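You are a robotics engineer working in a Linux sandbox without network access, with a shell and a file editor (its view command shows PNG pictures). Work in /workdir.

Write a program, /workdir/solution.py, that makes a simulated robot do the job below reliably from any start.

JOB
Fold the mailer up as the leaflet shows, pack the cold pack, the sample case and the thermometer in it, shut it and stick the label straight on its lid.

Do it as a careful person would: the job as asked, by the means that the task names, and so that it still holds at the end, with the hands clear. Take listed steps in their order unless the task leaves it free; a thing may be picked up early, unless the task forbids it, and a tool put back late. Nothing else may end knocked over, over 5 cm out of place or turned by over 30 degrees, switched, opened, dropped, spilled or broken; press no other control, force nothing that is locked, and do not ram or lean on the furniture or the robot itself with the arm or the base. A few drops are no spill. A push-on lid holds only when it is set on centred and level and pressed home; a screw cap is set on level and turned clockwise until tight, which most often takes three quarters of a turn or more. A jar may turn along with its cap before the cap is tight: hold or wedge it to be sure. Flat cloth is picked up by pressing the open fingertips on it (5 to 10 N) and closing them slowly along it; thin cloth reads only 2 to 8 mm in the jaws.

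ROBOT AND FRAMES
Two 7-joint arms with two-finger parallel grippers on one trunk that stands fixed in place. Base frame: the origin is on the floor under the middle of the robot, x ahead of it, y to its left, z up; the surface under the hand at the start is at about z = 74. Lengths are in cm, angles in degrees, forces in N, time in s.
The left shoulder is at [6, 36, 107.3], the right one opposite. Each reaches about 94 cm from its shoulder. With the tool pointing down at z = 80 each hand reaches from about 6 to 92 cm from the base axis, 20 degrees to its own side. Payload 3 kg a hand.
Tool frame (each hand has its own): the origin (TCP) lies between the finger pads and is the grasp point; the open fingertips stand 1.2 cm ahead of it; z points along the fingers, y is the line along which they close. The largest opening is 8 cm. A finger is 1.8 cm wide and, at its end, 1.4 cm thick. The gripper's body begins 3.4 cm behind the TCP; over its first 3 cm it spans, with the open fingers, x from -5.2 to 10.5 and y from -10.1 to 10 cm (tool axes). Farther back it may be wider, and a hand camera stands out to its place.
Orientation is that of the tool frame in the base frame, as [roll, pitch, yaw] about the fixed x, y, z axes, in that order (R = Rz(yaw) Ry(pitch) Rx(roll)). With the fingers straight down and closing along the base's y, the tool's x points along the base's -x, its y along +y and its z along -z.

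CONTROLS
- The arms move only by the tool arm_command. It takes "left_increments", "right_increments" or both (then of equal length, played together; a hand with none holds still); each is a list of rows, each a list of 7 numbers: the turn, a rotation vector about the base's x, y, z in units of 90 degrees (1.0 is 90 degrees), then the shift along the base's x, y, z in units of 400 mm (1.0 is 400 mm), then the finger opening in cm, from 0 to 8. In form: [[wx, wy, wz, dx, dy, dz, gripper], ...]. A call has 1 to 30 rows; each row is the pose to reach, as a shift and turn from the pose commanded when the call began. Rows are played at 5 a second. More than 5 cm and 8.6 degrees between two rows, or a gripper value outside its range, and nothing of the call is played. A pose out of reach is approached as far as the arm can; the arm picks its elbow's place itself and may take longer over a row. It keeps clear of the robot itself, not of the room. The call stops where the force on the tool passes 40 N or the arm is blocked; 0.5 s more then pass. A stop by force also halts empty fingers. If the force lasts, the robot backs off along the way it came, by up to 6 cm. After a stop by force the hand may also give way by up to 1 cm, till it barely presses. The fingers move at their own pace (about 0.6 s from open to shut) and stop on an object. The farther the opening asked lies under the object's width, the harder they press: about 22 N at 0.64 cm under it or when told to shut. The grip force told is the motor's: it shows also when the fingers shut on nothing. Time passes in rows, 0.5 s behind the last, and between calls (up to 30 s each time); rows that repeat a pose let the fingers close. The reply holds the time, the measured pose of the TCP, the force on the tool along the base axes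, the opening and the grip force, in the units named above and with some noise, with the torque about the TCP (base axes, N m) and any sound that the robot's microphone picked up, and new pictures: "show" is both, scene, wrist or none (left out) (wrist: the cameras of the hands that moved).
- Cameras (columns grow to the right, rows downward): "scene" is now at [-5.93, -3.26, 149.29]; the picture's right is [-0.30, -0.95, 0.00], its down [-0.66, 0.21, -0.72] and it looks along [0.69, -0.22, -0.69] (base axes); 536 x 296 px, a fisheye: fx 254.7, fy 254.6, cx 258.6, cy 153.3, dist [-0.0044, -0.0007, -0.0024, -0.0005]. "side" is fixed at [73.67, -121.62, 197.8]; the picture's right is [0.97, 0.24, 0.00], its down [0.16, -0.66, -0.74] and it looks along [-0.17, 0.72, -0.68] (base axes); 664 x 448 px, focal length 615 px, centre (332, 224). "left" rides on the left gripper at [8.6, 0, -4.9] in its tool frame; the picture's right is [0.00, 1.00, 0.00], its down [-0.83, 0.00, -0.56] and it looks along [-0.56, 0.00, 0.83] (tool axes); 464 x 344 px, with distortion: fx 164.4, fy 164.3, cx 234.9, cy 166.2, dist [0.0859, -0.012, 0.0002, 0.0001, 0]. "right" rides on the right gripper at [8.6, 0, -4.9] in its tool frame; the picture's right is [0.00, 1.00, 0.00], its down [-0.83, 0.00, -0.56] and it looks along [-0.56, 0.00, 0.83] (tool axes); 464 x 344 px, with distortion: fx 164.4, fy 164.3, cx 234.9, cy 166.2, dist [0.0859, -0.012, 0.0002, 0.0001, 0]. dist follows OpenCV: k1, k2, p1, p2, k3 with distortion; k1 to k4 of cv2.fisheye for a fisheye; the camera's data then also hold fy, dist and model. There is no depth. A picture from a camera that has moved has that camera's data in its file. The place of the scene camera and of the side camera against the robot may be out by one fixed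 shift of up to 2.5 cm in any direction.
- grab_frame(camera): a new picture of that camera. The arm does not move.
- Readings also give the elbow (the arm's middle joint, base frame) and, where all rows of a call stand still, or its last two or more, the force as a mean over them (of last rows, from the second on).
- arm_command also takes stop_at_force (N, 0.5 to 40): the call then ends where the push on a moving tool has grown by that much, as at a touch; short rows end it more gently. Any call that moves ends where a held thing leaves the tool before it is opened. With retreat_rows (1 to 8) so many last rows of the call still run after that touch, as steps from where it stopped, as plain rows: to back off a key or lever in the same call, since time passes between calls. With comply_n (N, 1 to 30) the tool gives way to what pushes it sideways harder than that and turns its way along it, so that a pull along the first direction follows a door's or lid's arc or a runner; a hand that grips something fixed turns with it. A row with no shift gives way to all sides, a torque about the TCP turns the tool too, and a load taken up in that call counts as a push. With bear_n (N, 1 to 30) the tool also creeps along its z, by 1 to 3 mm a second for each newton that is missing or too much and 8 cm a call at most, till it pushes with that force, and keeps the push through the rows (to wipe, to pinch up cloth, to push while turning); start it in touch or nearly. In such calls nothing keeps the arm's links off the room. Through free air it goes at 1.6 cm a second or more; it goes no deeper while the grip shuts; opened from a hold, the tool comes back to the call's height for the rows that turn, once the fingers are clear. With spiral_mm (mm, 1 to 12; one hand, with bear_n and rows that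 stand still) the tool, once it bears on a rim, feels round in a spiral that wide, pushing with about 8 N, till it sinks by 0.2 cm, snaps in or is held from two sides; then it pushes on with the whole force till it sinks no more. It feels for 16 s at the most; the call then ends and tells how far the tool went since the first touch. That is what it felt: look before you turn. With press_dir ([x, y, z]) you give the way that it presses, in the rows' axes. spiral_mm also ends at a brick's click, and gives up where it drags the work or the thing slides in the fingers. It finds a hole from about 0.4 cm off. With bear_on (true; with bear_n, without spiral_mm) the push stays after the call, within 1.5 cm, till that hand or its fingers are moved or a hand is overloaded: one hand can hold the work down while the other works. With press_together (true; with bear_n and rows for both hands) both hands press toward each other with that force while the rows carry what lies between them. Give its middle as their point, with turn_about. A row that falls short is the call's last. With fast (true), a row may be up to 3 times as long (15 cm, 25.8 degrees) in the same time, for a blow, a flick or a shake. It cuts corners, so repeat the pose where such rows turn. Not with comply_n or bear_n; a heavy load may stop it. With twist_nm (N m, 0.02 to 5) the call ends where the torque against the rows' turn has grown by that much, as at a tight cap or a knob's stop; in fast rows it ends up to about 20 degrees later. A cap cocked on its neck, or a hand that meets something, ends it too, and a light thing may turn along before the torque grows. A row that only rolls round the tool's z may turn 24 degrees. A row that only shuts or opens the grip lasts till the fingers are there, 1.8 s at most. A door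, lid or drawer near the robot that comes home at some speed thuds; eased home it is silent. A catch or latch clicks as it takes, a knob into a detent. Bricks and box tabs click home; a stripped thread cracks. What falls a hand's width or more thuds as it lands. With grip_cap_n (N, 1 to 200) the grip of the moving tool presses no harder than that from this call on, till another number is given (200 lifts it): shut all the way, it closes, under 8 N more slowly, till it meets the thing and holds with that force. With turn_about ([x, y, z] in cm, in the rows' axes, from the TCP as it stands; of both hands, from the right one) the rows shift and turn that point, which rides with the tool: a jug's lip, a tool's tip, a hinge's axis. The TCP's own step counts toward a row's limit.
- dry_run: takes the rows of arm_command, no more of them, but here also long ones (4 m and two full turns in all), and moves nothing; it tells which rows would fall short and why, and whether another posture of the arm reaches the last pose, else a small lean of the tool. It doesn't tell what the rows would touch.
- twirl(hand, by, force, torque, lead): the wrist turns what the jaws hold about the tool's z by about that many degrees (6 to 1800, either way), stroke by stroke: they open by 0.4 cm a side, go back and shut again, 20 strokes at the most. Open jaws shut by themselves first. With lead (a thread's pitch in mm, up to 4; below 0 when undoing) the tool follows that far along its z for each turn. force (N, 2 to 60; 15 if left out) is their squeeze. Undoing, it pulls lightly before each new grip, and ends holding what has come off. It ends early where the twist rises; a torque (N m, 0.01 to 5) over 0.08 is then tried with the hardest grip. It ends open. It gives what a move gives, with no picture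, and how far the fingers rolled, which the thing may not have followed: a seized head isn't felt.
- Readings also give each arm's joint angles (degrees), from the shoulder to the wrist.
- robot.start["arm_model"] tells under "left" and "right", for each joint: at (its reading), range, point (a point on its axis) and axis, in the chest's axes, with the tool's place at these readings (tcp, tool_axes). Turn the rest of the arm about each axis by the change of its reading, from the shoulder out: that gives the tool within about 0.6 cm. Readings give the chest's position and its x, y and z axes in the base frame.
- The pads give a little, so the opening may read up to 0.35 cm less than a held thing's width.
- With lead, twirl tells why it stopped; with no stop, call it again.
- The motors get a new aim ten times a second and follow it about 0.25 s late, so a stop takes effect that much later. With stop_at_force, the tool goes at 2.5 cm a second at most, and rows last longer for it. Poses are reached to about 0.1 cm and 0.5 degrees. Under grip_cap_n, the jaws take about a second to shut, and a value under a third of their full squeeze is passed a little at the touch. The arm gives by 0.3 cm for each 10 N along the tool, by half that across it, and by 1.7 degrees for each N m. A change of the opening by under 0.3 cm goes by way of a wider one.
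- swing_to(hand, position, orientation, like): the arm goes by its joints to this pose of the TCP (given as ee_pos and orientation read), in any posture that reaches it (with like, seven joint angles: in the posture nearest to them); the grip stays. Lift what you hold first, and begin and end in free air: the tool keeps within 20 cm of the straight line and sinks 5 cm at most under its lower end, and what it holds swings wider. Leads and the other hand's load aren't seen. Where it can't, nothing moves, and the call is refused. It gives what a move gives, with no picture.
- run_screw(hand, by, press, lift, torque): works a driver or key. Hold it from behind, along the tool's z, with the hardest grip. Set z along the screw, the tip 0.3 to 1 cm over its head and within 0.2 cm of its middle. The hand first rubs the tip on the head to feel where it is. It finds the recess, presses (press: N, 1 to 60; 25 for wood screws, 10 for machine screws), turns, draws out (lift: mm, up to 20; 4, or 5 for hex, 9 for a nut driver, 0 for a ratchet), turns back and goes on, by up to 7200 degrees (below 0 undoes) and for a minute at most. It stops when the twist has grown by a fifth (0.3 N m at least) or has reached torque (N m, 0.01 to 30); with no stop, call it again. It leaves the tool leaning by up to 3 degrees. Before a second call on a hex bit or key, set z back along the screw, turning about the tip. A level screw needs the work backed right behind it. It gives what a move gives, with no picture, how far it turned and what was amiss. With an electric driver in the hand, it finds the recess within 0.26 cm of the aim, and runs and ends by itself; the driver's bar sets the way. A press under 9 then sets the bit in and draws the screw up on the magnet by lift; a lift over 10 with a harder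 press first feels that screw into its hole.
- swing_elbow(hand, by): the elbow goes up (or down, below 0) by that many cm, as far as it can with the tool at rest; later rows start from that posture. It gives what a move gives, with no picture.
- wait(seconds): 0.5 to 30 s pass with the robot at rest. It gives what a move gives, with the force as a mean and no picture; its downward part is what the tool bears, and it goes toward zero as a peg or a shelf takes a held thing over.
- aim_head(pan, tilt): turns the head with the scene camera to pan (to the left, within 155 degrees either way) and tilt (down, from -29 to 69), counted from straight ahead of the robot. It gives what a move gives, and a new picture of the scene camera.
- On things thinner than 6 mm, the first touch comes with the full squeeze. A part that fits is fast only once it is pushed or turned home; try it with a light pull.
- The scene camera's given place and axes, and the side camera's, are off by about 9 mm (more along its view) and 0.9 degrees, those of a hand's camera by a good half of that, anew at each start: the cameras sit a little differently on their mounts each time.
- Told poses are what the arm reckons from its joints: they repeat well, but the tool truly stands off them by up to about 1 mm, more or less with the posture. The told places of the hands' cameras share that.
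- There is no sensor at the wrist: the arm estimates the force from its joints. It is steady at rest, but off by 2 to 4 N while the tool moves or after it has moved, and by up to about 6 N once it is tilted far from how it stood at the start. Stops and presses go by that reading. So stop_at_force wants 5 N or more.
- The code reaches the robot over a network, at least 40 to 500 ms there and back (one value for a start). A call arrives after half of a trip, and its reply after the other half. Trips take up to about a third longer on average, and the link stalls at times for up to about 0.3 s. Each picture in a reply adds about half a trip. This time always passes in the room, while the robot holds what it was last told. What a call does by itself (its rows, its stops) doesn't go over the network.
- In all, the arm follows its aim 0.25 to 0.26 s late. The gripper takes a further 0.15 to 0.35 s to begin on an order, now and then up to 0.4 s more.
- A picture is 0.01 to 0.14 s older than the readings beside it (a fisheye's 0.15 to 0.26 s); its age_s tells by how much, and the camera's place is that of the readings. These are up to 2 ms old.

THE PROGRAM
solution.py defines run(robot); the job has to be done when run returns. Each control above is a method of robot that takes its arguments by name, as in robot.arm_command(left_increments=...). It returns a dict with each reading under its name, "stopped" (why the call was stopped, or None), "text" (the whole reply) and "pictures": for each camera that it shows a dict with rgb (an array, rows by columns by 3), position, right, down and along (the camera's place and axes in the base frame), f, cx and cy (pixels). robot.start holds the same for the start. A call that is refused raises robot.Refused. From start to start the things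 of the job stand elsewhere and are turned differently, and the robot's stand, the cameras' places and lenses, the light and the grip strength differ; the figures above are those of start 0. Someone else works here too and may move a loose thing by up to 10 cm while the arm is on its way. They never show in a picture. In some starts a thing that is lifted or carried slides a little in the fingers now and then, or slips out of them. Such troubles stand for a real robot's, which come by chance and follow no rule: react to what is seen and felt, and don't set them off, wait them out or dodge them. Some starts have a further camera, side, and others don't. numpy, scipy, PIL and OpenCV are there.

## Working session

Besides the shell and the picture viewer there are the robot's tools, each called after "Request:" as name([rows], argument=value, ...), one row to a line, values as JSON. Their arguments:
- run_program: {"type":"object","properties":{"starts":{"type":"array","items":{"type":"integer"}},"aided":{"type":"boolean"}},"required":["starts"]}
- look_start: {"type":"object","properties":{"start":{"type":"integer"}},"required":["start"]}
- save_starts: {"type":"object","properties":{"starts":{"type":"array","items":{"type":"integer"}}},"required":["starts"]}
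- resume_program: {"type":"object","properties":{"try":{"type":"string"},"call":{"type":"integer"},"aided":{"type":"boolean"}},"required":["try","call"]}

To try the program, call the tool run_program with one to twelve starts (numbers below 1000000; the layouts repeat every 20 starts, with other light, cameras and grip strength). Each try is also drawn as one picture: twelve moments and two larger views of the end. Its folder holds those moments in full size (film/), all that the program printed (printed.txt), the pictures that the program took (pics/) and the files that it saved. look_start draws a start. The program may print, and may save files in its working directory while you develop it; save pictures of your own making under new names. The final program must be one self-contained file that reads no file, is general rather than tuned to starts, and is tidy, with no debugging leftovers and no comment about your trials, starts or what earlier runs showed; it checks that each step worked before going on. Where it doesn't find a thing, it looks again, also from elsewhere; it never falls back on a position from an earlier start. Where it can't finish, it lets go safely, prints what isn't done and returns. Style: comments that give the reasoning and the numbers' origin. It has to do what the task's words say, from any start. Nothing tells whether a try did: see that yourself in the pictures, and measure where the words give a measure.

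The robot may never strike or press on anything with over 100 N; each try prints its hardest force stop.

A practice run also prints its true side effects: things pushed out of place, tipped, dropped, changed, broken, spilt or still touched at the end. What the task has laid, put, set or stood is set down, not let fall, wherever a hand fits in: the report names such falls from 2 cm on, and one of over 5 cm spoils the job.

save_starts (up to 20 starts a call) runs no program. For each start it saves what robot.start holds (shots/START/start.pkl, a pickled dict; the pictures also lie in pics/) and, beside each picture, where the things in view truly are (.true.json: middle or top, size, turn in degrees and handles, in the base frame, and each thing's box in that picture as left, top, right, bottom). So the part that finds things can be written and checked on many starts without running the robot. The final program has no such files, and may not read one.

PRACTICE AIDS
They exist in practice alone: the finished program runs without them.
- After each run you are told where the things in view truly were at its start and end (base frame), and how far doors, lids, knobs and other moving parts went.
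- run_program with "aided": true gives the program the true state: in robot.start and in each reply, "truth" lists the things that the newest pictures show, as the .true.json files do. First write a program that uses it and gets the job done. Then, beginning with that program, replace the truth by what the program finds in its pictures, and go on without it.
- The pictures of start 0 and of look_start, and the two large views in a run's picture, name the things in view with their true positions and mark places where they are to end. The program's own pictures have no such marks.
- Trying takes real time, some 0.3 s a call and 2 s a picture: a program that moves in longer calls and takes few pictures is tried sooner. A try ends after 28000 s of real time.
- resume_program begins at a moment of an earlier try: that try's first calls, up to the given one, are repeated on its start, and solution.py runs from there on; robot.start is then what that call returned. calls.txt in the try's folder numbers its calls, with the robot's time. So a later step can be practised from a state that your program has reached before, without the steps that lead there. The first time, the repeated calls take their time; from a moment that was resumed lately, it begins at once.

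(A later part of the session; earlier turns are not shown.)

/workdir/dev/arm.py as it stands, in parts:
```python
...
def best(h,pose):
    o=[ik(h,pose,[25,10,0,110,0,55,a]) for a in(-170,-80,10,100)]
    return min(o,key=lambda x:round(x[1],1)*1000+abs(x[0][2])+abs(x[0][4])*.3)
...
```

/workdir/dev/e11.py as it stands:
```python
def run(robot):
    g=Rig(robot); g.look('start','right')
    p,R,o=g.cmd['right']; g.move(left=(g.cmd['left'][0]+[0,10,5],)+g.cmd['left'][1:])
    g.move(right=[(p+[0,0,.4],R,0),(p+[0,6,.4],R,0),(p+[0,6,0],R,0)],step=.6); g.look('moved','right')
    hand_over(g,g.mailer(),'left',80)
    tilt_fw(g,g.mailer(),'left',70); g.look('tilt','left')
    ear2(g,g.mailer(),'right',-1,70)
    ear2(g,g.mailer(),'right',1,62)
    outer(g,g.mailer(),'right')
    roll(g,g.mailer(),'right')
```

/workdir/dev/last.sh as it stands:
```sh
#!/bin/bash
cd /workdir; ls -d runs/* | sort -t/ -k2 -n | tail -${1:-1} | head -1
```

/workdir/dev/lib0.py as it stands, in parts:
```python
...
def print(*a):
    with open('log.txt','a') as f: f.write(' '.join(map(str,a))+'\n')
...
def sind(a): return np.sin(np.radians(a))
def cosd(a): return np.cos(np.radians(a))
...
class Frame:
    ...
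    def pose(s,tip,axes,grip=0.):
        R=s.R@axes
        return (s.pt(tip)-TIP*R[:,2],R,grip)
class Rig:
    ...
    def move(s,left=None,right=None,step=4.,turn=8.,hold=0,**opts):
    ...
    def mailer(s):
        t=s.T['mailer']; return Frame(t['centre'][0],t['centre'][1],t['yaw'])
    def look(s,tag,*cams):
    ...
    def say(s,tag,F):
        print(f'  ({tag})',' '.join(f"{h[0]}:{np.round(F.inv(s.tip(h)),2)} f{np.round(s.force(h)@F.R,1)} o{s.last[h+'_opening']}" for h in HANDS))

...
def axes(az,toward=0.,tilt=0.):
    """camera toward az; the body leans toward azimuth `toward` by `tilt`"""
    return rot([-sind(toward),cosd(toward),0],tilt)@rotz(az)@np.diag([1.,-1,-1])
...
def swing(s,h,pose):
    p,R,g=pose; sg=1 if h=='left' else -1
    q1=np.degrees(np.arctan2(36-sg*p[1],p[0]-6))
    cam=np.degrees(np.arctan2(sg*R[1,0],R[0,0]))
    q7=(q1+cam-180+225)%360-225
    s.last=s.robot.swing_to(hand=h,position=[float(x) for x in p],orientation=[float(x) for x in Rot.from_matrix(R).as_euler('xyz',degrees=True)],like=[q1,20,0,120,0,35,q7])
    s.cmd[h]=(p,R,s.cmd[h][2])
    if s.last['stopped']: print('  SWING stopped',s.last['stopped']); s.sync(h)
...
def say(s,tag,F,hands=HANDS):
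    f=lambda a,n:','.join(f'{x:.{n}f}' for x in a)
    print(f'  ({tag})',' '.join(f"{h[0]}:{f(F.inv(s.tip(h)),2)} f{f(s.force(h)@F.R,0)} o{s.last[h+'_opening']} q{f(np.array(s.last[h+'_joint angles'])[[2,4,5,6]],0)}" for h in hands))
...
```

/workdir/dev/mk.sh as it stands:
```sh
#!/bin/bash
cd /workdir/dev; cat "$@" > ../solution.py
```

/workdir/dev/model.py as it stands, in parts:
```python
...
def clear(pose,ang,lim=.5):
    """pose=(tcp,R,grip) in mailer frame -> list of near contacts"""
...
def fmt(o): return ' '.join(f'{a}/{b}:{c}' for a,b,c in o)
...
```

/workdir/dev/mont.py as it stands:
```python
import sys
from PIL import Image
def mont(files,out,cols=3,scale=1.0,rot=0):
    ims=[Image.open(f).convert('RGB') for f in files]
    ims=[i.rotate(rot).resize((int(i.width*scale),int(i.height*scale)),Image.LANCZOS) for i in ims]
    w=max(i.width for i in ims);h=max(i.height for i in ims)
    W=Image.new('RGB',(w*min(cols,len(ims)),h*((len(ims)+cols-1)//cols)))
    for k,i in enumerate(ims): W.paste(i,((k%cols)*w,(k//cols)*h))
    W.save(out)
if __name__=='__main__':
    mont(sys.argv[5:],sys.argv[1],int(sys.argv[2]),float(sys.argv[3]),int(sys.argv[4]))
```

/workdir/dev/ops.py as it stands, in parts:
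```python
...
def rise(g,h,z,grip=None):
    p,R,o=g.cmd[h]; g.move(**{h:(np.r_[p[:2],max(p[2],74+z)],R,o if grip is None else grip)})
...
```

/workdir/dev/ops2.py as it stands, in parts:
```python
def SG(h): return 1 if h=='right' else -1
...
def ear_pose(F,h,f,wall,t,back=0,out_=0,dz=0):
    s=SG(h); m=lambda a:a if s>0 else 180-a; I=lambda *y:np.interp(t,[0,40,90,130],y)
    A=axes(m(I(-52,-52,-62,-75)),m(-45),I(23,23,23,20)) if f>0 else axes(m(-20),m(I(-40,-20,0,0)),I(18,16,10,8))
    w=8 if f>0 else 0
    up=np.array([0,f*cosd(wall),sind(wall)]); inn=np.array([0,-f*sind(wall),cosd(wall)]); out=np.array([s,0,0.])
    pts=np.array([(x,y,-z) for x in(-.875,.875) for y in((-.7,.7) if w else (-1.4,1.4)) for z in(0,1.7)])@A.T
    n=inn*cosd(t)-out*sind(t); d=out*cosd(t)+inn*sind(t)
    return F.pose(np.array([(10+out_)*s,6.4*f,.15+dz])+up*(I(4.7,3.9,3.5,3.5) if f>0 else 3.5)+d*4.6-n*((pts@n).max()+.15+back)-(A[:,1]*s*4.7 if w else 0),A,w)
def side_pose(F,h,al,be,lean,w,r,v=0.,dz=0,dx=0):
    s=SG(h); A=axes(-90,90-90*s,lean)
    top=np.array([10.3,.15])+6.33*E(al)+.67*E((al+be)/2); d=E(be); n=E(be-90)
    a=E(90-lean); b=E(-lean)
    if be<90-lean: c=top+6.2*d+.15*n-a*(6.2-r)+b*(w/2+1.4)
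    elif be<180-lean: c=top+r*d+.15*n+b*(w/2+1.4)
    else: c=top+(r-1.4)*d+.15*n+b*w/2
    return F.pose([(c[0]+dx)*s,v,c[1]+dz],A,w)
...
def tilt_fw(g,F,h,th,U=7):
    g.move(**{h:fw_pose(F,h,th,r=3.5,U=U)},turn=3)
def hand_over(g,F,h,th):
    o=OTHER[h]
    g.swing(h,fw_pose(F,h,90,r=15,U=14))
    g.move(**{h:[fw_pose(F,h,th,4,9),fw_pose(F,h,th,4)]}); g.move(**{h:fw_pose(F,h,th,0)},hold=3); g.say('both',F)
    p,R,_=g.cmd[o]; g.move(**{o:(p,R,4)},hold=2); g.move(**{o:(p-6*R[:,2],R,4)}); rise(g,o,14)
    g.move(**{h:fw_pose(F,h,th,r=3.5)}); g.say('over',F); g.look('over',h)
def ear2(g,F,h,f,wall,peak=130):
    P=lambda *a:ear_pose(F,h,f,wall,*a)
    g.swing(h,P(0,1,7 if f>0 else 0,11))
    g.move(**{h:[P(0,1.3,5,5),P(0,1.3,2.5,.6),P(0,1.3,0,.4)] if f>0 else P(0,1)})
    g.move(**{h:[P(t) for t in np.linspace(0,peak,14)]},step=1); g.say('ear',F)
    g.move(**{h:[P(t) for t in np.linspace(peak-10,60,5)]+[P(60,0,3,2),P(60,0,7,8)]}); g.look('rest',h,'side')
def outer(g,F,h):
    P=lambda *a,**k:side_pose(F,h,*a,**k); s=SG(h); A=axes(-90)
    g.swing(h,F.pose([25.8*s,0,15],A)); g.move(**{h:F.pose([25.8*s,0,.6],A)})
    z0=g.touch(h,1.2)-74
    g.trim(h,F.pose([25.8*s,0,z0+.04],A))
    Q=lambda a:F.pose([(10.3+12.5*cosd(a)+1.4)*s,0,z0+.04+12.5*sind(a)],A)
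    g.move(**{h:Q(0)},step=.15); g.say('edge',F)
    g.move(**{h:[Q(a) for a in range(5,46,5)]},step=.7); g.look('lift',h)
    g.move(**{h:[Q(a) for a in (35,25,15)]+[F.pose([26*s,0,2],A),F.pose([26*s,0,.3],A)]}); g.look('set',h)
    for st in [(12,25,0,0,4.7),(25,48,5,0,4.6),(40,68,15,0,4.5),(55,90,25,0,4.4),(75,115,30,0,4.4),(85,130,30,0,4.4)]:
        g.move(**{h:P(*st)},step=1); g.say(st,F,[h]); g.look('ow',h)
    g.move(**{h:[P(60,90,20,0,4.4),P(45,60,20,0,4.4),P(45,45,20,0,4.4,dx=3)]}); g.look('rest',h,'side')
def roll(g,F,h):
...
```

```bash
cd /workdir
grep -h -B1 -E "FW=1[2-5][0-9]|BW=1[2-5][0-9]" runs/0*/log.txt | cut -c1-200 | head -40; grep -l -E "front wall.*1[2-4][0-9]" runs/0*/printed.txt | head -20
```

```text
  (at145) l:[-4.07  0.65  0.78] f[-5.9  4.4 15.8] o0.0 r:[ 3.51 -3.9   3.64] f[-0.2 -5.7  7.8] o0.0
[at145] t=58.1 M [49.0, 1.4, 74.1] -87.0 0 FW=140 LFE=-11 RFE=-11
  (rel) l:[-4.06  0.65  0.79] f[-5.2  4.3 16.2] o0.0 r:[  3.55 -10.57   5.09] f[-0.8 -0.5  0.5] o0.0
[rel145] t=61.5 M [48.9, 1.4, 74.1] -87.0 0 FW=123 LFE=-1 RFE=-1
[later] t=61.5 M [48.9, 1.4, 74.1] -87.0 0 FW=123 LFE=-1 RFE=-1
--
  (at125) l:[-5.09  2.66  0.72] f[-2.8  6.  16.5] o0.0 r:[ 3.   -5.14  4.74] f[-2.3 -3.2  2.9] o0.0
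[at125] t=87.7 M [49.0, 1.1, 74.1] -87.0 0 FW=122 RFE=1
--
  (at140) l:[-5.09  2.65  0.72] f[-2.3  4.5 16. ] o0.0 r:[ 2.99 -4.15  3.98] f[-2.  -5.4  4.4] o0.0
[at140] t=96.6 M [49.0, 1.1, 74.1] -87.0 0 FW=137 LFE=-4 RFE=-4
--
  (at155) l:[-5.08  2.63  0.72] f[-2.5  4.3 15.3] o0.0 r:[ 2.97 -3.47  3.2 ] f[-0.1 -7.6 13.3] o0.0
[at155] t=136.5 M [49.0, 1.1, 74.1] -87.0 0 FW=146 LFE=-26 RFE=-24
--
  (at168) l:[-5.08  2.62  0.72] f[-1.4  5.6 16.3] o0.0 r:[ 2.98 -3.33  2.91] f[ -1.5 -14.3  26.7] o0.0
[at168] t=145.5 M [49.0, 1.1, 74.1] -87.0 0 FW=148 LFE=-31 RFE=-24
--
  (rel) l:[-5.14  2.87  1.2 ] f[-0.8  2.5  4.4] o0.0 r:[ 3.03 -3.25  3.17] f[-2.  -0.2  8.3] o0.99
[rel168] t=147.2 M [49.8, 1.0, 74.1] -86.0 0 FW=146 LFE=-28 RFE=-27 ROW=1
[later] t=147.2 M [49.8, 1.0, 74.1] -86.0 0 FW=146 LFE=-28 RFE=-26
--
  (at130) l:[-27.96  19.04  14.91] f[-0.9  0.8 -1.2] o0.0 r:[ 4.07 16.15 13.45] f[0.6 1.3 5.5] o0.26
[at130] t=123.1 M [59.7, 1.6, 79.1] -87.0 130 BW=129.5 FW=-17.3
  (at138) l:[-27.97  19.04  14.91] f[-1.9  2.1  1.7] o0.0 r:[ 4.06 17.56 12.23] f[-1.5  1.2  6.6] o0.26
[at138] t=125.3 M [60.2, 1.6, 78.6] -87.0 138 BW=136.4 FW=-21.8 L=1.5 ROW=-1.0
  (at144) l:[-27.97  19.03  14.91] f[-2.1  1.8  1.5] o0.0 r:[ 4.09 18.53 11.64] f[-0.   3.5 14.5] o0.26
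[at144] t=127.5 M [60.7, 1.6, 78.6] -87.0 145 BW=138.3 FW=-28.8 L=6.4 ROW=-2.4
--
  (140) l:-27.93,19.00,14.98 f-2,0,-0 o0.0 q17,20,58,-100 r:4.07,17.91,12.11 f0,2,12 o0.26 q12,2,89,-64
[at140] t=60.6 M [59.9, 1.4, 78.5] -89.0 139 BW=137.5 FW=-23.0 L=1.7 ROW=-2.2
```

```bash
cd /workdir; d=runs/028_start14; ls $d | grep -E "roll|free" | tr '\n' ' '; python3 dev/mont.py pics/m.png 2 1.3 0 $(ls $d/v*roll_right.png | sed -n '4p;6p') $(ls $d/v*roll_side.png | sed -n '6p') $d/v*free_side.png
```

```text
v19_roll_right.png v20_roll_side.png v21_roll_right.png v22_roll_side.png v23_roll_right.png v24_roll_side.png v25_roll_right.png v26_roll_side.png v27_roll_right.png v28_roll_side.png v29_roll_right.png v30_roll_side.png v31_roll_right.png v32_roll_side.png v33_roll_right.png v34_roll_side.png v35_roll_right.png v36_roll_side.png v37_roll_right.png v38_roll_side.png v39_roll_right.png v40_roll_side.png v43_free_right.png v44_free_side.png 
```

View /workdir/pics/m.png

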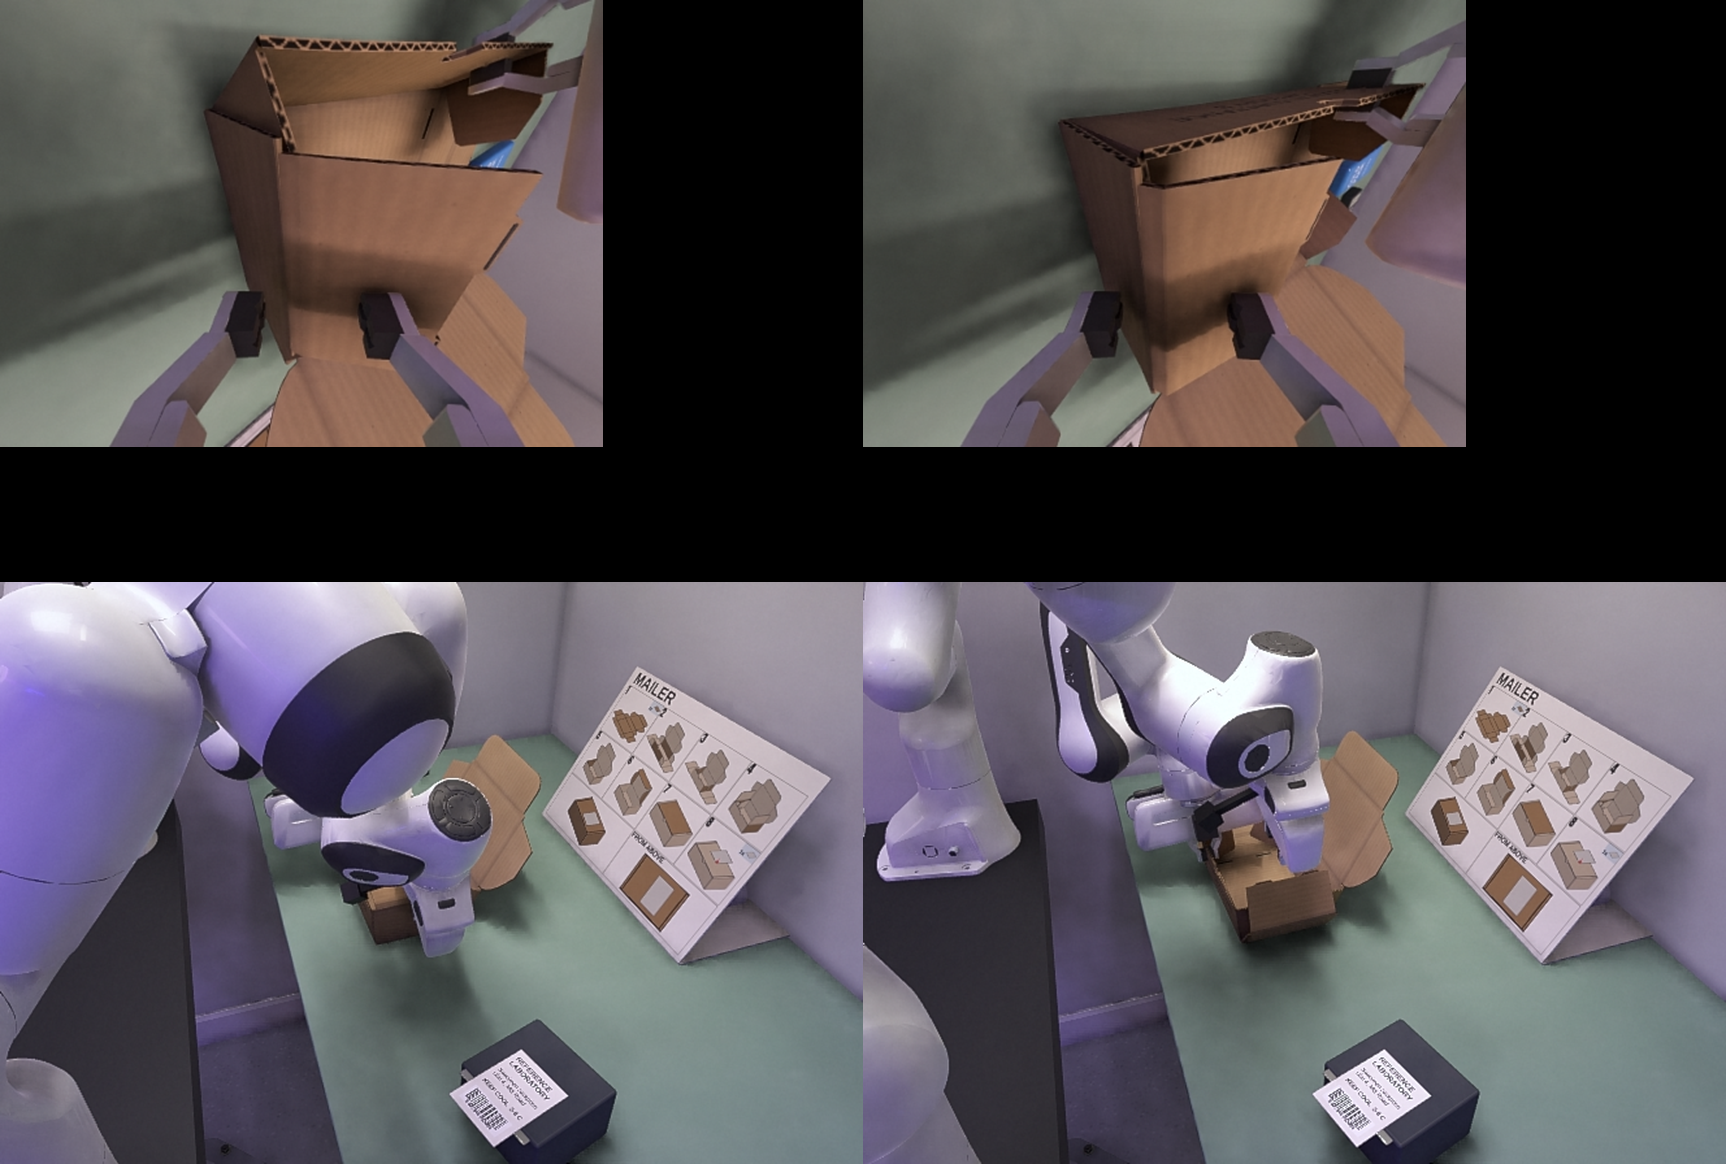

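```bash
cd /workdir/dev
cat >> ops2.py <<'E'
def ears_pose(F,h,th,eps=(68,68),dz=0,w=1.2,diag=10,lean=30):
    s=SG(h); m=lambda a:a if s>0 else 180-a
    A=axes(m(-diag),m(-diag),lean)
    e=4.75; r=5.8-(e-3.7)*1.2/2.3; i=e*sind(eps[1])
    return F.pose([s*(10+e*(cosd(eps[0])+cosd(eps[1]))/2),r*cosd(th)+i*(1-sind(th)),.15+r*sind(th)+i*cosd(th)+dz],A,w)
def hold_ears(g,F,h,th0=62):
    P=lambda *a,**k:ears_pose(F,h,*a,**k)
    g.swing(h,P(th0,dz=9)); g.move(**{h:P(th0,dz=.8)},hold=2)
    g.move(**{h:P(th0)},step=.2); g.look('land',h)
    for t in (70,78,84,89):
        g.move(**{h:P(t,dz=-.1)},step=.25); g.say(t,F,[h]); g.look('ears',h,'side')
    for dz in (-.3,-.5):
        g.move(**{h:P(90,dz=dz)},step=.1); g.say(dz,F); g.look('ears',h,'side')
def let_go(g,h,z=14):
    p,R,_=g.cmd[h]; g.move(**{h:(p,R,3)},hold=2); g.move(**{h:(p-6*R[:,2],R,3)}); rise(g,h,z)
E
cat > t1.py <<'E'
import builtins
exec(open('lib0.py').read()); exec(open('ops2.py').read()); print=builtins.print
import model as M, arm
F=Frame(0,0,0,0); W=Frame(50,5,-90)
def q(h,p):
    x,e=arm.best(h,p); return np.round(x[[2,4,5,6]]).astype(int),round(e,1)
for diag,lean in ((0,35),(10,30),(15,25),(20,20)):
  for th in (62,90):
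    print(diag,lean,th,M.fmt(M.clear(ears_pose(F,'left',th,diag=diag,lean=lean),{'FW':90,'BW':th,'LBE':68,'LFE':68},1.2)),q('left',ears_pose(W,'left',th,diag=diag,lean=lean)))
E
python3 t1.py; grep -n -E " 167\.| 16[5-8]\." ../runs/028_start14/calls.txt
```

```text
0 35 62 f+/LBE:-0.35 f-/LBE:0.55 body/LLW:-0.62 (array([   1,   70,   36, -136]), np.float64(0.0))
0 35 90 f-/LFE:-0.15 f+/LBE:-0.15 body/LLW:-0.72 (array([   1,   76,   34, -142]), np.float64(0.0))
10 30 62 f+/LBE:-0.29 f-/LBE:0.63 body/LLW:0.04 (array([   1,   74,   27, -128]), np.float64(0.0))
10 30 90 f+/LFE:1.19 f-/LFE:-0.25 f+/LBE:-0.0 body/LLW:-0.14 (array([   1,   81,   25, -135]), np.float64(0.0))
15 25 62 f+/LBE:-0.24 f-/LBE:0.67 body/LLW:0.2 (array([   1,   69,   21, -118]), np.float64(0.0))
15 25 90 f+/LFE:1.14 f-/LFE:-0.28 u-/LFE:1.17 f+/LBE:0.02 body/LLW:-0.22 (array([   2,   78,   19, -125]), np.float64(0.0))
20 20 62 f+/LBE:-0.19 f-/LBE:0.74 body/LLW:0.28 (array([  -1,   61,   17, -103]), np.float64(0.0))
20 20 90 f+/LFE:1.08 f-/LFE:-0.29 u-/LFE:1.09 f+/LBE:0.03 body/LLW:-0.3 (array([   1,   70,   14, -111]), np.float64(0.0))
106:106 165.2 s arm_command
107:107 165.4 s grab_frame
108:108 167.5 s arm_command
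109:109 167.7 s grab_frame
110:110 168.0 s grab_frame
```

```bash
cd /workdir/dev; sed -i 's/diag=10,lean=30/diag=14,lean=30/; s/        if st\[1\]==145: tilt_fw.*$/        if g.last["stopped"]: return/' ops2.py
cat > e12.py <<'E'
def run(robot):
    g=Rig(robot); g.look('start','right'); rise(g,'right',16)
    hand_over(g,g.mailer(),'right',70)
    tilt_fw(g,g.mailer(),'right',90); g.look('tilt','right','side')
    hold_ears(g,g.mailer(),'left')
    let_go(g,'right',16); g.say('alone',g.mailer()); g.look('alone','right','side')
    F=g.mailer(); g.swing('right',side_pose(F,'right',40,45,25,4,4.8,dx=3,dz=7))
    roll(g,F,'right')
    rise(g,'left',14); g.look('end','left','side')
E
./mk.sh lib0.py ops.py ops2.py e12.py
```

```text
(no output)
```

Request:
resume_program(try="028_start14", call=110, aided=true)

```text
start 14: the program ran to its end; ended at 251 s after 85 calls; force stops 0; side effects: none; picture: runs/029_start14/film.png
truly, at the start (base frame, cm): mailer middle [47.9, 1.3, 74.1], turned -91.0 degrees; cold pack middle [53.4, 35.4, 74.9], turned -168.0 degrees; mailer inside top [48.3, 1.3, 74.3], turned -91.0 degrees; sample case middle [60.3, 22.5, 75.0], turned -105.0 degrees; thermometer middle [62.5, 43.3, 74.8], turned 110.0 degrees; label middle [47.3, -37.3, 81.5], turned -74.0 degrees; mailer left inner wall middle [48.4, 21.7, 74.1], turned to 0.0 degrees (shut 90.0, open 0.0); mailer right back ear middle [57.0, -11.8, 74.1], turned to 0.0 degrees (shut 90.0, open 0.0); mailer left wall top middle [48.3, 18.3, 74.1], turned to 0.0 degrees (shut 90.0, open 0.0); mailer right outer wall middle [47.5, -12.2, 74.1], turned to 0.0 degrees (shut 90.0, open 0.0); mailer right wall top middle [47.4, -15.7, 74.1], turned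 to 0.0 degrees (shut 90.0, open 0.0); mailer right lid wing middle [66.7, -10.7, 74.1], turned to 0.0 degrees (shut 90.0, open 0.0); mailer right inner wall middle [47.4, -19.1, 74.1], turned to 0.0 degrees (shut 90.0, open 0.0); mailer back wall middle [57.4, 1.1, 74.1], turned to -0.0 degrees (shut 90.0, open 0.0); mailer left outer wall middle [48.2, 14.8, 74.1], turned to 0.0 degrees (shut 90.0, open 0.0); mailer lid middle [66.8, 0.8, 74.1], turned to -0.0 degrees (shut 90.0, open 0.0)
truly, at the end (base frame, cm): mailer middle [48.4, 6.5, 74.1], turned -90.0 degrees; cold pack middle [53.4, 35.6, 74.9], turned -169.0 degrees; mailer inside top [48.8, 6.5, 74.3], turned -90.0 degrees; sample case middle [64.4, 22.6, 75.0], turned -92.0 degrees; thermometer middle [62.5, 43.3, 74.8], turned 110.0 degrees; label middle [47.3, -37.3, 81.5], turned -74.0 degrees; mailer left back ear middle [53.6, 17.8, 78.0], turned to 64.8 degrees (shut 90.0, open 0.0); mailer left front ear middle [42.2, 17.6, 78.2], turned to 67.6 degrees (shut 90.0, open 0.0); mailer left lid wing middle [60.0, 18.1, 85.7], turned to -0.6 degrees (shut 90.0, open 0.0); mailer right lid wing middle [60.0, -5.0, 85.7], turned to -0.1 degrees (shut 90.0, open 0.0); mailer right back ear middle [53.6, -4.6, 78.0], turned to 67.1 degrees (shut 90.0, open 0.0); mailer right front ear middle [42.2, -4.8, 78.1], turned to 63.3 degrees (shut 90.0, open 0.0); mailer left outer wall middle [48.3, 20.0, 74.2], turned to 0.7 degrees (shut 90.0, open 0.0); mailer left wall top middle [48.3, 23.5, 74.2], turned to -0.1 degrees (shut 90.0, open 0.0); mailer right outer wall middle [48.4, -6.9, 74.8], turned to 12.7 degrees (shut 90.0, open 0.0); mailer lid middle [59.9, 6.6, 85.6], turned to -0.2 degrees (shut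 90.0, open 0.0)
truly, parts that move: mailer left inner wall turns from 90 (shut) to 0 (open) degrees: 0 at the start, 0 to 0 on the way, -0 at the end; mailer right back ear turns from 90 (shut) to 0 (open) degrees: 0 at the start, 0 to 132.5 on the way, 67.1 at the end; mailer left wall top turns from 90 (shut) to 0 (open) degrees: 0 at the start, -0.1 to 0 on the way, -0.1 at the end; mailer right outer wall turns from 90 (shut) to 0 (open) degrees: 0 at the start, 0 to 81 on the way, 12.7 at the end; mailer right wall top turns from 90 (shut) to 0 (open) degrees: 0 at the start, 0 to 37.7 on the way, 17.2 at the end; mailer right lid wing turns from 90 (shut) to 0 (open) degrees: 0 at the start, -0.1 to 0.1 on the way, -0.1 at the end; mailer right inner wall turns from 90 (shut) to 0 (open) degrees: 0 at the start, 0 to 14 on the way, 2.1 at the end; mailer back wall turns from 90 (shut) to 0 (open) degrees: -0 at the start, -0 to 83.6 on the way, 83.6 at the end
```

```bash
cd /workdir; cat $(dev/last.sh)/log.txt
```

```text
[start] t=168.0 M [48.5, 6.7, 74.2] -90.0 0 FW=69.4 LBE=67.4 LFE=68.3 RBE=67.3 RFE=65.3 RIW=2.3 ROW=37.7 RWT=17.5
  (both) l:-7.01,-7.67,3.53 f-2,3,3 o0.26 q-15,-0,-24,-53 r:7.02,-7.58,3.59 f-0,-3,1 o0.26 q-38,-62,-11,18
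  (over) l:-7.80,-9.73,12.89 f0,-1,0 o3.99 q68,101,-18,-146 r:6.94,-7.63,3.52 f0,-4,12 o0.26 q-39,-62,-12,18
[over] t=184.8 M [48.5, 6.8, 74.1] -90.0 0 BW=59.6 FW=69.5 LBE=67.4 LFE=68.2 RBE=67.2 RFE=65.2 RIW=2.3 ROW=37.0 RWT=17.4
[tilt] t=187.2 M [48.6, 6.8, 74.2] -90.0 0 BW=59.5 FW=89.0 LBE=67.4 LFE=68.2 RBE=67.2 RFE=63.3 RIW=2.1 ROW=7.3 RWT=17.2
[land] t=193.1 M [48.6, 6.8, 74.1] -90.0 0 FW=89.2 LBE=66.8 LFE=68.2 LLW=-0.6 RFE=63.4 ROW=6.8 RWT=17.2
  (70) l:-11.81,2.04,6.61 f-1,1,3 o1.16 q48,62,9,-122
[ears] t=195.1 M [48.6, 6.8, 74.1] -90.0 0 FW=89.2 LBE=66.9 LFE=68.2 LLW=-0.6 RBE=67.2 RFE=63.4 ROW=6.8
  (78) l:-11.75,1.21,6.14 f-1,1,2 o1.19 q51,63,7,-123
[ears] t=197.3 M [48.6, 6.8, 74.1] -90.0 0 FW=89.2 LBE=68.2 LFE=68.2 LLW=-0.6 RBE=67.2 RFE=63.4 ROW=6.8
  (84) l:-11.80,0.56,5.71 f-2,2,0 o1.19 q52,64,6,-125
[ears] t=199.3 M [48.6, 6.8, 74.1] -90.0 0 FW=89.2 LBE=68.3 LFE=68.2 LLW=-0.6 RBE=67.2 RFE=63.4 ROW=6.8
  (89) l:-11.91,0.19,5.56 f-2,3,4 o1.12 q53,65,5,-127
[ears] t=201.3 M [48.5, 6.9, 74.1] -90.0 0 FW=89.2 LBE=67.9 LFE=66.9 LLW=-0.6 RBE=67.2 RFE=63.4 ROW=6.7
  (-0.3) l:-11.98,0.13,5.44 f-4,4,10 o1.09 q53,65,4,-127 r:7.00,-6.47,3.77 f0,-0,7 o0.26 q30,-30,15,-27
[ears] t=203.2 M [48.5, 6.9, 74.1] -90.0 0 FW=89.6 LBE=67.1 LFE=65.8 LLW=-0.6 RBE=67.2 RFE=63.4 ROW=5.9
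  (-0.5) l:-11.97,0.13,5.38 f-4,4,14 o1.09 q53,65,4,-127 r:7.01,-6.43,3.78 f1,1,7 o0.26 q30,-30,15,-27
[ears] t=205.0 M [48.5, 6.9, 74.1] -90.0 0 FW=90.0 LBE=66.9 LFE=65.8 LLW=-0.6 RBE=67.2 RFE=63.3 ROW=5.1
  (alone) l:-11.90,0.25,5.33 f-5,5,12 o1.06 q53,65,4,-127 r:7.96,-6.39,14.77 f-1,0,0 o2.97 q55,-8,27,-43
[alone] t=211.2 M [48.5, 6.8, 74.2] -90.0 0 BW=83.6 FW=90.5 LBE=66.4 LFE=65.8 LLW=-0.6 LOW=0.7 RFE=63.3
  (65) r:20.28,-0.04,7.74 f-1,-0,-1 o3.99 q48,50,15,-28
[roll] t=217.9 M [48.5, 6.8, 74.3] -90.0 1 LBE=66.2 LFE=65.8 LLW=-0.6 LOW=1.1 RFE=63.3 RIW=2.1 ROW=3.6 RWT=17.2
  (90) r:17.09,-0.01,8.46 f-2,-1,-1 o3.99 q53,56,14,-32
[roll] t=220.6 M [48.4, 6.7, 74.3] -90.0 1 LBE=66.1 LFE=65.7 LOW=1.1 RBE=67.1 RFE=63.3 RIW=2.1 ROW=3.4 RWT=17.2
  (120) r:12.55,-0.01,8.90 f-1,1,0 o3.99 q52,55,12,-27
[roll] t=223.5 M [48.4, 6.7, 74.3] -90.0 1 LBE=66.0 LFE=65.7 LOW=1.1 RBE=67.1 RFE=63.3 ROW=3.3 RWT=17.2
  (145) r:9.48,0.02,7.77 f-1,-0,-0 o3.99 q50,54,8,-25
[roll] t=226.1 M [48.4, 6.7, 74.3] -90.0 1 LBE=65.9 LFE=65.6 LLW=-0.6 LOW=1.1 RBE=67.1 RFE=63.3 ROW=3.2
  (165) r:8.76,0.03,6.72 f-1,-0,1 o4.19 q49,53,7,-25
[roll] t=228.6 M [48.4, 6.7, 74.3] -90.0 1 LBE=65.8 LFE=65.5 LLW=-0.6 LOW=1.1 RBE=67.1 RFE=63.3 ROW=3.1
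  (180) r:8.65,-0.02,5.85 f-2,-1,0 o4.39 q49,53,5,-26
[roll] t=230.9 M [48.4, 6.7, 74.3] -90.0 1 LBE=65.7 LFE=65.5 LLW=-0.6 LOW=1.1 RBE=67.1 RFE=63.3 ROW=3.1 RWT=17.2
  (200) r:8.74,0.03,5.06 f-2,-0,0 o4.09 q36,47,8,-14
[roll] t=232.9 M [48.4, 6.7, 74.3] -90.0 1 LBE=65.6 LFE=65.4 LLW=-0.6 LOW=1.1 RBE=67.1 RFE=63.3 ROW=3.0 RWT=17.2
  (220) r:8.87,-0.02,4.35 f-2,0,1 o3.4 q21,36,11,0
[roll] t=235.0 M [48.4, 6.7, 74.3] -90.0 1 LBE=65.4 LFE=65.3 LLW=-0.6 LOW=1.1 RBE=67.1 RFE=63.3 ROW=2.8 RWT=17.2
  (240) r:9.28,-0.03,3.88 f-0,-1,0 o2.48 q7,24,15,14
[roll] t=237.5 M [48.4, 6.6, 74.3] -90.0 1 LBE=65.3 LFE=65.2 LLW=-0.6 LOW=1.1 RBE=67.1 RFE=63.3 ROW=2.7 RWT=17.2
  (255) r:9.57,-0.01,3.65 f0,-0,1 o1.78 q-1,17,19,23
[roll] t=239.3 M [48.4, 6.6, 74.3] -90.0 1 LBE=65.2 LFE=65.2 LLW=-0.6 LOW=1.1 RBE=67.1 RFE=63.3 ROW=2.6 RWT=17.2
  (270) r:9.97,0.00,3.44 f0,-2,0 o0.99 q-5,13,21,27
[roll] t=241.4 M [48.4, 6.6, 74.3] -90.0 1 LBE=65.1 LFE=65.1 LLW=-0.6 LOW=1.1 RBE=67.1 RFE=63.3 ROW=2.5 RWT=17.2
  (lock) l:-11.97,0.19,5.28 f-4,2,11 o1.09 q53,65,4,-127 r:9.97,-0.01,3.45 f1,-2,0 o0.0 q-5,13,21,27
[lock] t=244.2 M [48.4, 6.6, 74.3] -90.0 1 LBE=65.1 LFE=65.1 LLW=-0.6 LOW=1.1 RBE=67.1 RFE=63.3 ROW=2.5 RWT=17.2
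[free] t=248.3 M [48.4, 6.6, 74.3] -90.0 1 LBE=65.0 LFE=65.2 LLW=-0.6 LOW=1.4 RBE=67.1 RFE=63.2
[end] t=250.3 M [48.4, 6.5, 74.1] -90.0 0 LBE=64.8 LFE=67.6 LLW=-0.6 LOW=0.7 RBE=67.1 RFE=63.3 ROW=12.7
```

```bash
cd /workdir/dev
python3 - <<'E'
s=open('ops2.py').read()
s=s.replace("    w=8 if f>0 else 0\n","    w=8 if f>0 else 0\n    if f>0: wall-=np.interp(t,[110,170],[0,9])\n")
s=s.replace("axes(m(-diag),m(-diag),lean)","axes(m(-diag),m(0),lean)")
s=s.replace("g.say('ear',F)\n","g.say('ear',F); g.look('peak',h,'side')\n").replace("np.linspace(0,peak,14)","np.linspace(0,peak,18)").replace("np.linspace(peak-10,60,5)]+[P(60,0,3,2),P(60,0,7,8)]","np.linspace(peak-10,60,7)]+[P(60,0,3,2),P(60,0,7,8)]")
s=s.replace("g.move(**{h:P(*st)},step=1); g.say(st,F,[h]); g.look('ow',h)","g.move(**{h:P(*st)},step=1)")
s=s.replace("g.move(**{h:P(t,dz=-.1)},step=.25); g.say(t,F,[h]); g.look('ears',h,'side')","g.move(**{h:P(t,dz=-.1)},step=.25)")
open('ops2.py','w').write(s)
E
cat > t1.py <<'E'
import builtins
exec(open('lib0.py').read()); exec(open('ops2.py').read()); print=builtins.print
import model as M, arm
F=Frame(0,0,0,0); W=Frame(50,0,-90)
h='right'
for t in (150,170):
    print(t,M.fmt(M.clear(ear_pose(F,h,1,62,t),{'FW':70,'BW':62-np.interp(t,[110,170],[0,9]),'RBE':t,'RFE':90},1)))
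    print(t,M.fmt(M.clear(ear_pose(F,h,-1,70,t),{'FW':70,'BW':62,'RFE':t},1)))
E
python3 t1.py; grep -n -E " 11[0-5]\." ../runs/028_start14/calls.txt
cat > e12.py <<'E'
def run(robot):
    g=Rig(robot); g.look('start','left'); tilt_fw(g,g.mailer(),'left',70)
    ear2(g,g.mailer(),'right',-1,70,170)
    ear2(g,g.mailer(),'right',1,62,170)
    outer(g,g.mailer(),'right'); rise(g,'right',16)
    hand_over(g,g.mailer(),'right',70)
    tilt_fw(g,g.mailer(),'right',90); g.look('tilt','right','side')
    hold_ears(g,g.mailer(),'left',60)
    let_go(g,'right',16); g.say('alone',g.mailer()); g.look('alone','right','side')
    F=g.mailer(); g.swing('right',side_pose(F,'right',40,45,25,4,4.8,dx=3,dz=7))
    roll(g,F,'right')
    rise(g,'left',14); g.look('end','left','side')
E
./mk.sh lib0.py ops.py ops2.py e12.py
```

```text
150 f+/RBE:0.01
150 f+/RFE:0.01 u+/RFE:0.79 f-/RFE:0.9
170 f+/BW:0.44 f+/RBE:-0.04 u+/RBE:0.98 box/RLW:0.64
170 f+/FW:0.45 u+/FW:0.91 f+/RFE:0.0 u+/RFE:0.5 f-/RFE:0.92
68:68 110.0 s arm_command
69:69 110.9 s arm_command
70:70 111.2 s grab_frame
71:71 112.8 s arm_command
72:72 113.0 s grab_frame
73:73 115.4 s swing_to
```

Request:
resume_program(try="028_start14", call=72, aided=true)

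```text
start 14: the program ran to its end; ended at 247 s after 112 calls; force stops 0; side effects: none; picture: runs/030_start14/film.png
truly, at the start (base frame, cm): mailer middle [47.9, 1.3, 74.1], turned -91.0 degrees; cold pack middle [53.4, 35.4, 74.9], turned -168.0 degrees; mailer inside top [48.3, 1.3, 74.3], turned -91.0 degrees; sample case middle [60.3, 22.5, 75.0], turned -105.0 degrees; thermometer middle [62.5, 43.3, 74.8], turned 110.0 degrees; label middle [47.3, -37.3, 81.5], turned -74.0 degrees; mailer left inner wall middle [48.4, 21.7, 74.1], turned to 0.0 degrees (shut 90.0, open 0.0); mailer right back ear middle [57.0, -11.8, 74.1], turned to 0.0 degrees (shut 90.0, open 0.0); mailer left wall top middle [48.3, 18.3, 74.1], turned to 0.0 degrees (shut 90.0, open 0.0); mailer right outer wall middle [47.5, -12.2, 74.1], turned to 0.0 degrees (shut 90.0, open 0.0); mailer right wall top middle [47.4, -15.7, 74.1], turned to 0.0 degrees (shut 90.0, open 0.0); mailer right lid wing middle [66.7, -10.7, 74.1], turned to 0.0 degrees (shut 90.0, open 0.0); mailer right inner wall middle [47.4, -19.1, 74.1], turned to 0.0 degrees (shut 90.0, open 0.0); mailer back wall middle [57.4, 1.1, 74.1], turned to -0.0 degrees (shut 90.0, open 0.0); mailer left outer wall middle [48.2, 14.8, 74.1], turned to 0.0 degrees (shut 90.0, open 0.0); mailer lid middle [66.8, 0.8, 74.1], turned to -0.0 degrees (shut 90.0, open 0.0)
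truly, at the end (base frame, cm): mailer middle [48.6, 6.6, 74.1], turned -90.0 degrees; cold pack middle [53.4, 35.5, 74.9], turned -168.0 degrees; mailer inside top [49.0, 6.6, 74.3], turned -90.0 degrees; sample case middle [64.4, 22.6, 75.0], turned -92.0 degrees; thermometer middle [62.5, 43.3, 74.8], turned 110.0 degrees; label middle [47.3, -37.3, 81.5], turned -74.0 degrees; mailer left back ear middle [54.0, 17.8, 78.0], turned to 63.9 degrees (shut 90.0, open 0.0); mailer left front ear middle [42.5, 17.7, 78.2], turned to 68.4 degrees (shut 90.0, open 0.0); mailer left lid wing middle [60.3, 18.1, 85.7], turned to -0.6 degrees (shut 90.0, open 0.0); mailer right lid wing middle [60.2, -5.0, 85.7], turned to -0.6 degrees (shut 90.0, open 0.0); mailer right back ear middle [53.5, -3.5, 78.1], turned to 87.7 degrees (shut 90.0, open 0.0); mailer right front ear middle [42.5, -3.4, 78.3], turned to 89.0 degrees (shut 90.0, open 0.0); mailer left outer wall middle [48.7, 20.1, 74.2], turned to 0.7 degrees (shut 90.0, open 0.0); mailer left wall top middle [48.7, 23.6, 74.2], turned to -0.1 degrees (shut 90.0, open 0.0); mailer lid middle [60.2, 6.5, 85.6], turned to -0.2 degrees (shut 90.0, open 0.0); mailer left inner wall middle [48.8, 27.0, 74.3], turned to -0.0 degrees (shut 90.0, open 0.0)
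truly, parts that move: mailer left inner wall turns from 90 (shut) to 0 (open) degrees: 0 at the start, 0 to 0 on the way, -0 at the end; mailer right back ear turns from 90 (shut) to 0 (open) degrees: 0 at the start, 0 to 164.9 on the way, 87.7 at the end; mailer left wall top turns from 90 (shut) to 0 (open) degrees: 0 at the start, -0.1 to 0 on the way, -0.1 at the end; mailer right outer wall turns from 90 (shut) to 0 (open) degrees: 0 at the start, 0 to 4.2 on the way, 4.2 at the end; mailer right wall top turns from 90 (shut) to 0 (open) degrees: 0 at the start, -1.4 to 0 on the way, -1.3 at the end; mailer right lid wing turns from 90 (shut) to 0 (open) degrees: 0 at the start, -0.7 to 0.1 on the way, -0.6 at the end; mailer right inner wall turns from 90 (shut) to 0 (open) degrees: 0 at the start, -1.6 to 0 on the way, -1.5 at the end; mailer back wall turns from 90 (shut) to 0 (open) degrees: -0 at the start, -0 to 90.6 on the way, 90.6 at the end
```

```bash
cd /workdir; cat $(dev/last.sh)/log.txt | sed 's/ LLW=-0.6//; s/ t=[0-9.]*//'
```

```text
[start] M [48.5, 6.7, 74.2] -90.0 0 BW=61.1 FW=69.4 LBE=67.6 LFE=68.3
  (ear) l:-7.06,-7.61,3.46 f-2,0,3 o0.26 q-15,-1,-24,-53 r:5.80,-5.37,4.27 f1,1,0 o0.0 q10,5,14,-32
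[peak] M [48.5, 6.7, 74.2] -90.0 0 BW=60.4 FW=69.4 LBE=67.5 LFE=68.3 RFE=167.8
[rest] M [48.5, 6.6, 74.2] -90.0 0 BW=60.3 FW=69.6 LBE=67.5 LFE=68.3 RFE=89.0
  (ear) l:-7.14,-7.59,3.46 f-3,1,6 o0.26 q-15,-0,-24,-54 r:10.03,8.57,3.12 f-1,-2,1 o7.95 q6,32,1,-12
[peak] M [48.6, 6.7, 74.2] -90.0 0 BW=48.9 FW=69.4 LFE=68.3 RBE=164.4 RFE=89.0 RLW=-0.7
[rest] M [48.5, 6.6, 74.2] -90.0 0 FW=69.6 LBE=67.4 LFE=68.3 RBE=87.6 RFE=88.9 RLW=-0.7
  (edge) l:-7.29,-7.63,3.46 f-6,-0,1 o0.26 q-15,-1,-24,-54 r:24.43,0.11,0.07 f6,2,-0 o0.0 q6,-12,12,32
[lift] M [48.5, 6.6, 74.2] -90.0 0 FW=69.5 LBE=67.4 LFE=68.3 RBE=87.6 RFE=88.9 RIW=-1.6 RLW=-0.7 ROW=4.0 RWT=-1.4
[set] M [48.5, 6.6, 74.2] -90.0 0 FW=69.5 LBE=67.4 LFE=68.3 RBE=87.6 RFE=88.9 RIW=-1.6 ROW=4.0 RWT=-1.4
[rest] M [48.5, 6.7, 74.2] -90.0 0 FW=69.5 LBE=67.4 LFE=68.3 RBE=87.6 RFE=88.9 RIW=-1.5 ROW=4.1 RWT=-1.4
  (both) l:-7.00,-7.58,3.51 f-2,2,2 o0.26 q-15,-1,-24,-54 r:6.98,-7.61,3.56 f1,-2,1 o0.26 q-38,-63,-11,20
  (over) l:-7.83,-9.62,12.90 f-2,-0,1 o3.99 q68,104,-18,-150 r:6.95,-7.59,3.51 f-0,-2,2 o0.26 q-38,-63,-12,20
[over] M [48.6, 6.8, 74.2] -90.0 0 BW=57.9 FW=69.8 LBE=67.3 LFE=68.2 RBE=87.5 RFE=88.9 RIW=-1.5 ROW=4.2 RWT=-1.3
[tilt] M [48.6, 6.8, 74.2] -90.0 0 BW=57.9 FW=89.3 LBE=67.3 LFE=68.2 RBE=87.5 RFE=88.9 RIW=-1.5 ROW=4.2 RWT=-1.3
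[land] M [48.6, 6.8, 74.1] -90.0 0 FW=89.3 LBE=64.5 LFE=68.2 RBE=87.5 RFE=88.9 ROW=4.2
  (-0.3) l:-11.82,0.07,5.38 f-2,0,7 o1.12 q44,51,16,-112 r:7.02,-6.38,3.79 f-1,0,4 o0.26 q30,-31,15,-26
[ears] M [48.7, 6.8, 74.1] -90.0 0 FW=89.5 LBE=65.7 LFE=66.8 RBE=87.5 RFE=88.9 ROW=4.2
  (-0.5) l:-11.83,0.07,5.29 f-3,-2,13 o1.12 q44,50,16,-112 r:7.02,-6.36,3.79 f-0,1,4 o0.26 q30,-31,15,-27
[ears] M [48.6, 6.8, 74.1] -90.0 0 FW=90.0 LBE=64.9 LFE=65.7 RBE=87.5 RFE=88.9 ROW=4.2
  (alone) l:-11.91,0.11,5.22 f-4,0,10 o1.09 q44,50,16,-112 r:7.91,-6.41,14.76 f1,1,-0 o2.97 q54,-8,27,-43
[alone] M [48.6, 6.7, 74.2] -90.0 0 BW=90.5 FW=90.7 LBE=64.2 LFE=65.5 LOW=0.7 RFE=88.9 RLW=-0.7
  (65) r:20.27,-0.04,7.77 f-0,-0,1 o3.99 q48,49,15,-27
[roll] M [48.6, 6.7, 74.2] -90.0 0 LBE=63.9 LFE=65.4 LOW=0.7 RIW=-1.5 RLW=-0.7 ROW=4.2 RWT=-1.3
  (90) r:17.12,0.00,8.47 f-2,-1,0 o3.99 q52,56,15,-33
[roll] M [48.6, 6.7, 74.2] -90.0 0 LBE=63.9 LFE=65.4 LOW=0.7 RIW=-1.5 RLW=-0.7 ROW=4.2 RWT=-1.3
  (120) r:12.58,-0.03,8.83 f-1,-1,-1 o3.99 q51,55,12,-28
[roll] M [48.6, 6.7, 74.2] -90.0 0 LBE=63.8 LFE=65.4 LOW=0.7 RBE=87.5 RFE=88.9 RLW=-0.7 ROW=4.2 RWT=-1.3
  (145) r:9.53,0.02,7.77 f-1,-1,-0 o3.99 q49,54,9,-25
[roll] M [48.6, 6.7, 74.2] -90.0 0 LBE=63.8 LFE=65.4 LOW=0.7 RBE=87.5 RFE=88.9 RLW=-0.7 ROW=4.2
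  (165) r:8.75,-0.03,6.79 f-1,1,0 o4.19 q49,54,7,-25
[roll] M [48.6, 6.7, 74.2] -90.0 0 LBE=63.8 LFE=65.4 LOW=0.7 RBE=87.5 RFE=88.9 RLW=-0.7 ROW=4.2
  (180) r:8.65,-0.03,5.89 f-2,-0,-0 o4.39 q48,54,6,-26
[roll] M [48.6, 6.7, 74.2] -90.0 0 LBE=63.7 LFE=65.4 LOW=0.7 RBE=87.5 RFE=88.9 RLW=-0.7 ROW=4.2 RWT=-1.3
  (200) r:8.62,0.01,5.07 f-1,-1,0 o4.09 q36,47,8,-14
[roll] M [48.6, 6.7, 74.2] -90.0 0 LBE=63.6 LFE=65.3 LOW=0.7 RBE=87.7 RFE=88.8 RLW=-0.7 ROW=4.2 RWT=-1.3
  (220) r:8.90,-0.03,4.40 f-1,-0,1 o3.4 q21,36,11,0
[roll] M [48.6, 6.7, 74.2] -90.0 0 LBE=63.6 LFE=65.3 LOW=0.7 RBE=87.7 RFE=89.0 ROW=4.2 RWT=-1.3
  (240) r:9.25,0.03,3.84 f-1,-1,0 o2.48 q7,25,15,14
[roll] M [48.6, 6.7, 74.2] -90.0 0 LBE=63.6 LFE=65.3 LOW=0.7 RBE=87.7 RFE=89.0 ROW=4.2 RWT=-1.3
  (255) r:9.61,-0.04,3.61 f-1,1,1 o1.78 q-2,17,19,23
[roll] M [48.6, 6.7, 74.2] -90.0 0 LBE=63.6 LFE=65.3 LOW=0.7 RBE=87.7 RFE=89.0 ROW=4.2 RWT=-1.3
  (270) r:10.00,0.02,3.46 f-0,-1,1 o0.99 q-5,13,21,27
[roll] M [48.6, 6.7, 74.2] -90.0 0 LBE=63.5 LFE=65.3 LOW=0.7 RBE=87.7 RFE=89.0 ROW=4.2 RWT=-1.3
  (lock) l:-11.99,0.12,5.21 f-3,-0,11 o1.12 q44,50,16,-112 r:10.01,0.00,3.42 f0,-1,2 o0.26 q-6,13,21,27
[lock] M [48.6, 6.6, 74.2] -90.0 0 LBE=63.4 LFE=65.3 LOW=0.7 RBE=89.7 RFE=89.6 ROW=4.2 RWT=-1.3
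[free] M [48.6, 6.6, 74.2] -90.0 0 LBE=63.4 LFE=65.2 LOW=0.7 RBE=87.7 RLW=-0.6
[end] M [48.6, 6.6, 74.1] -90.0 0 LBE=63.9 LFE=68.4 LOW=0.7 RBE=87.7 RFE=89.0 RLW=-0.6
```

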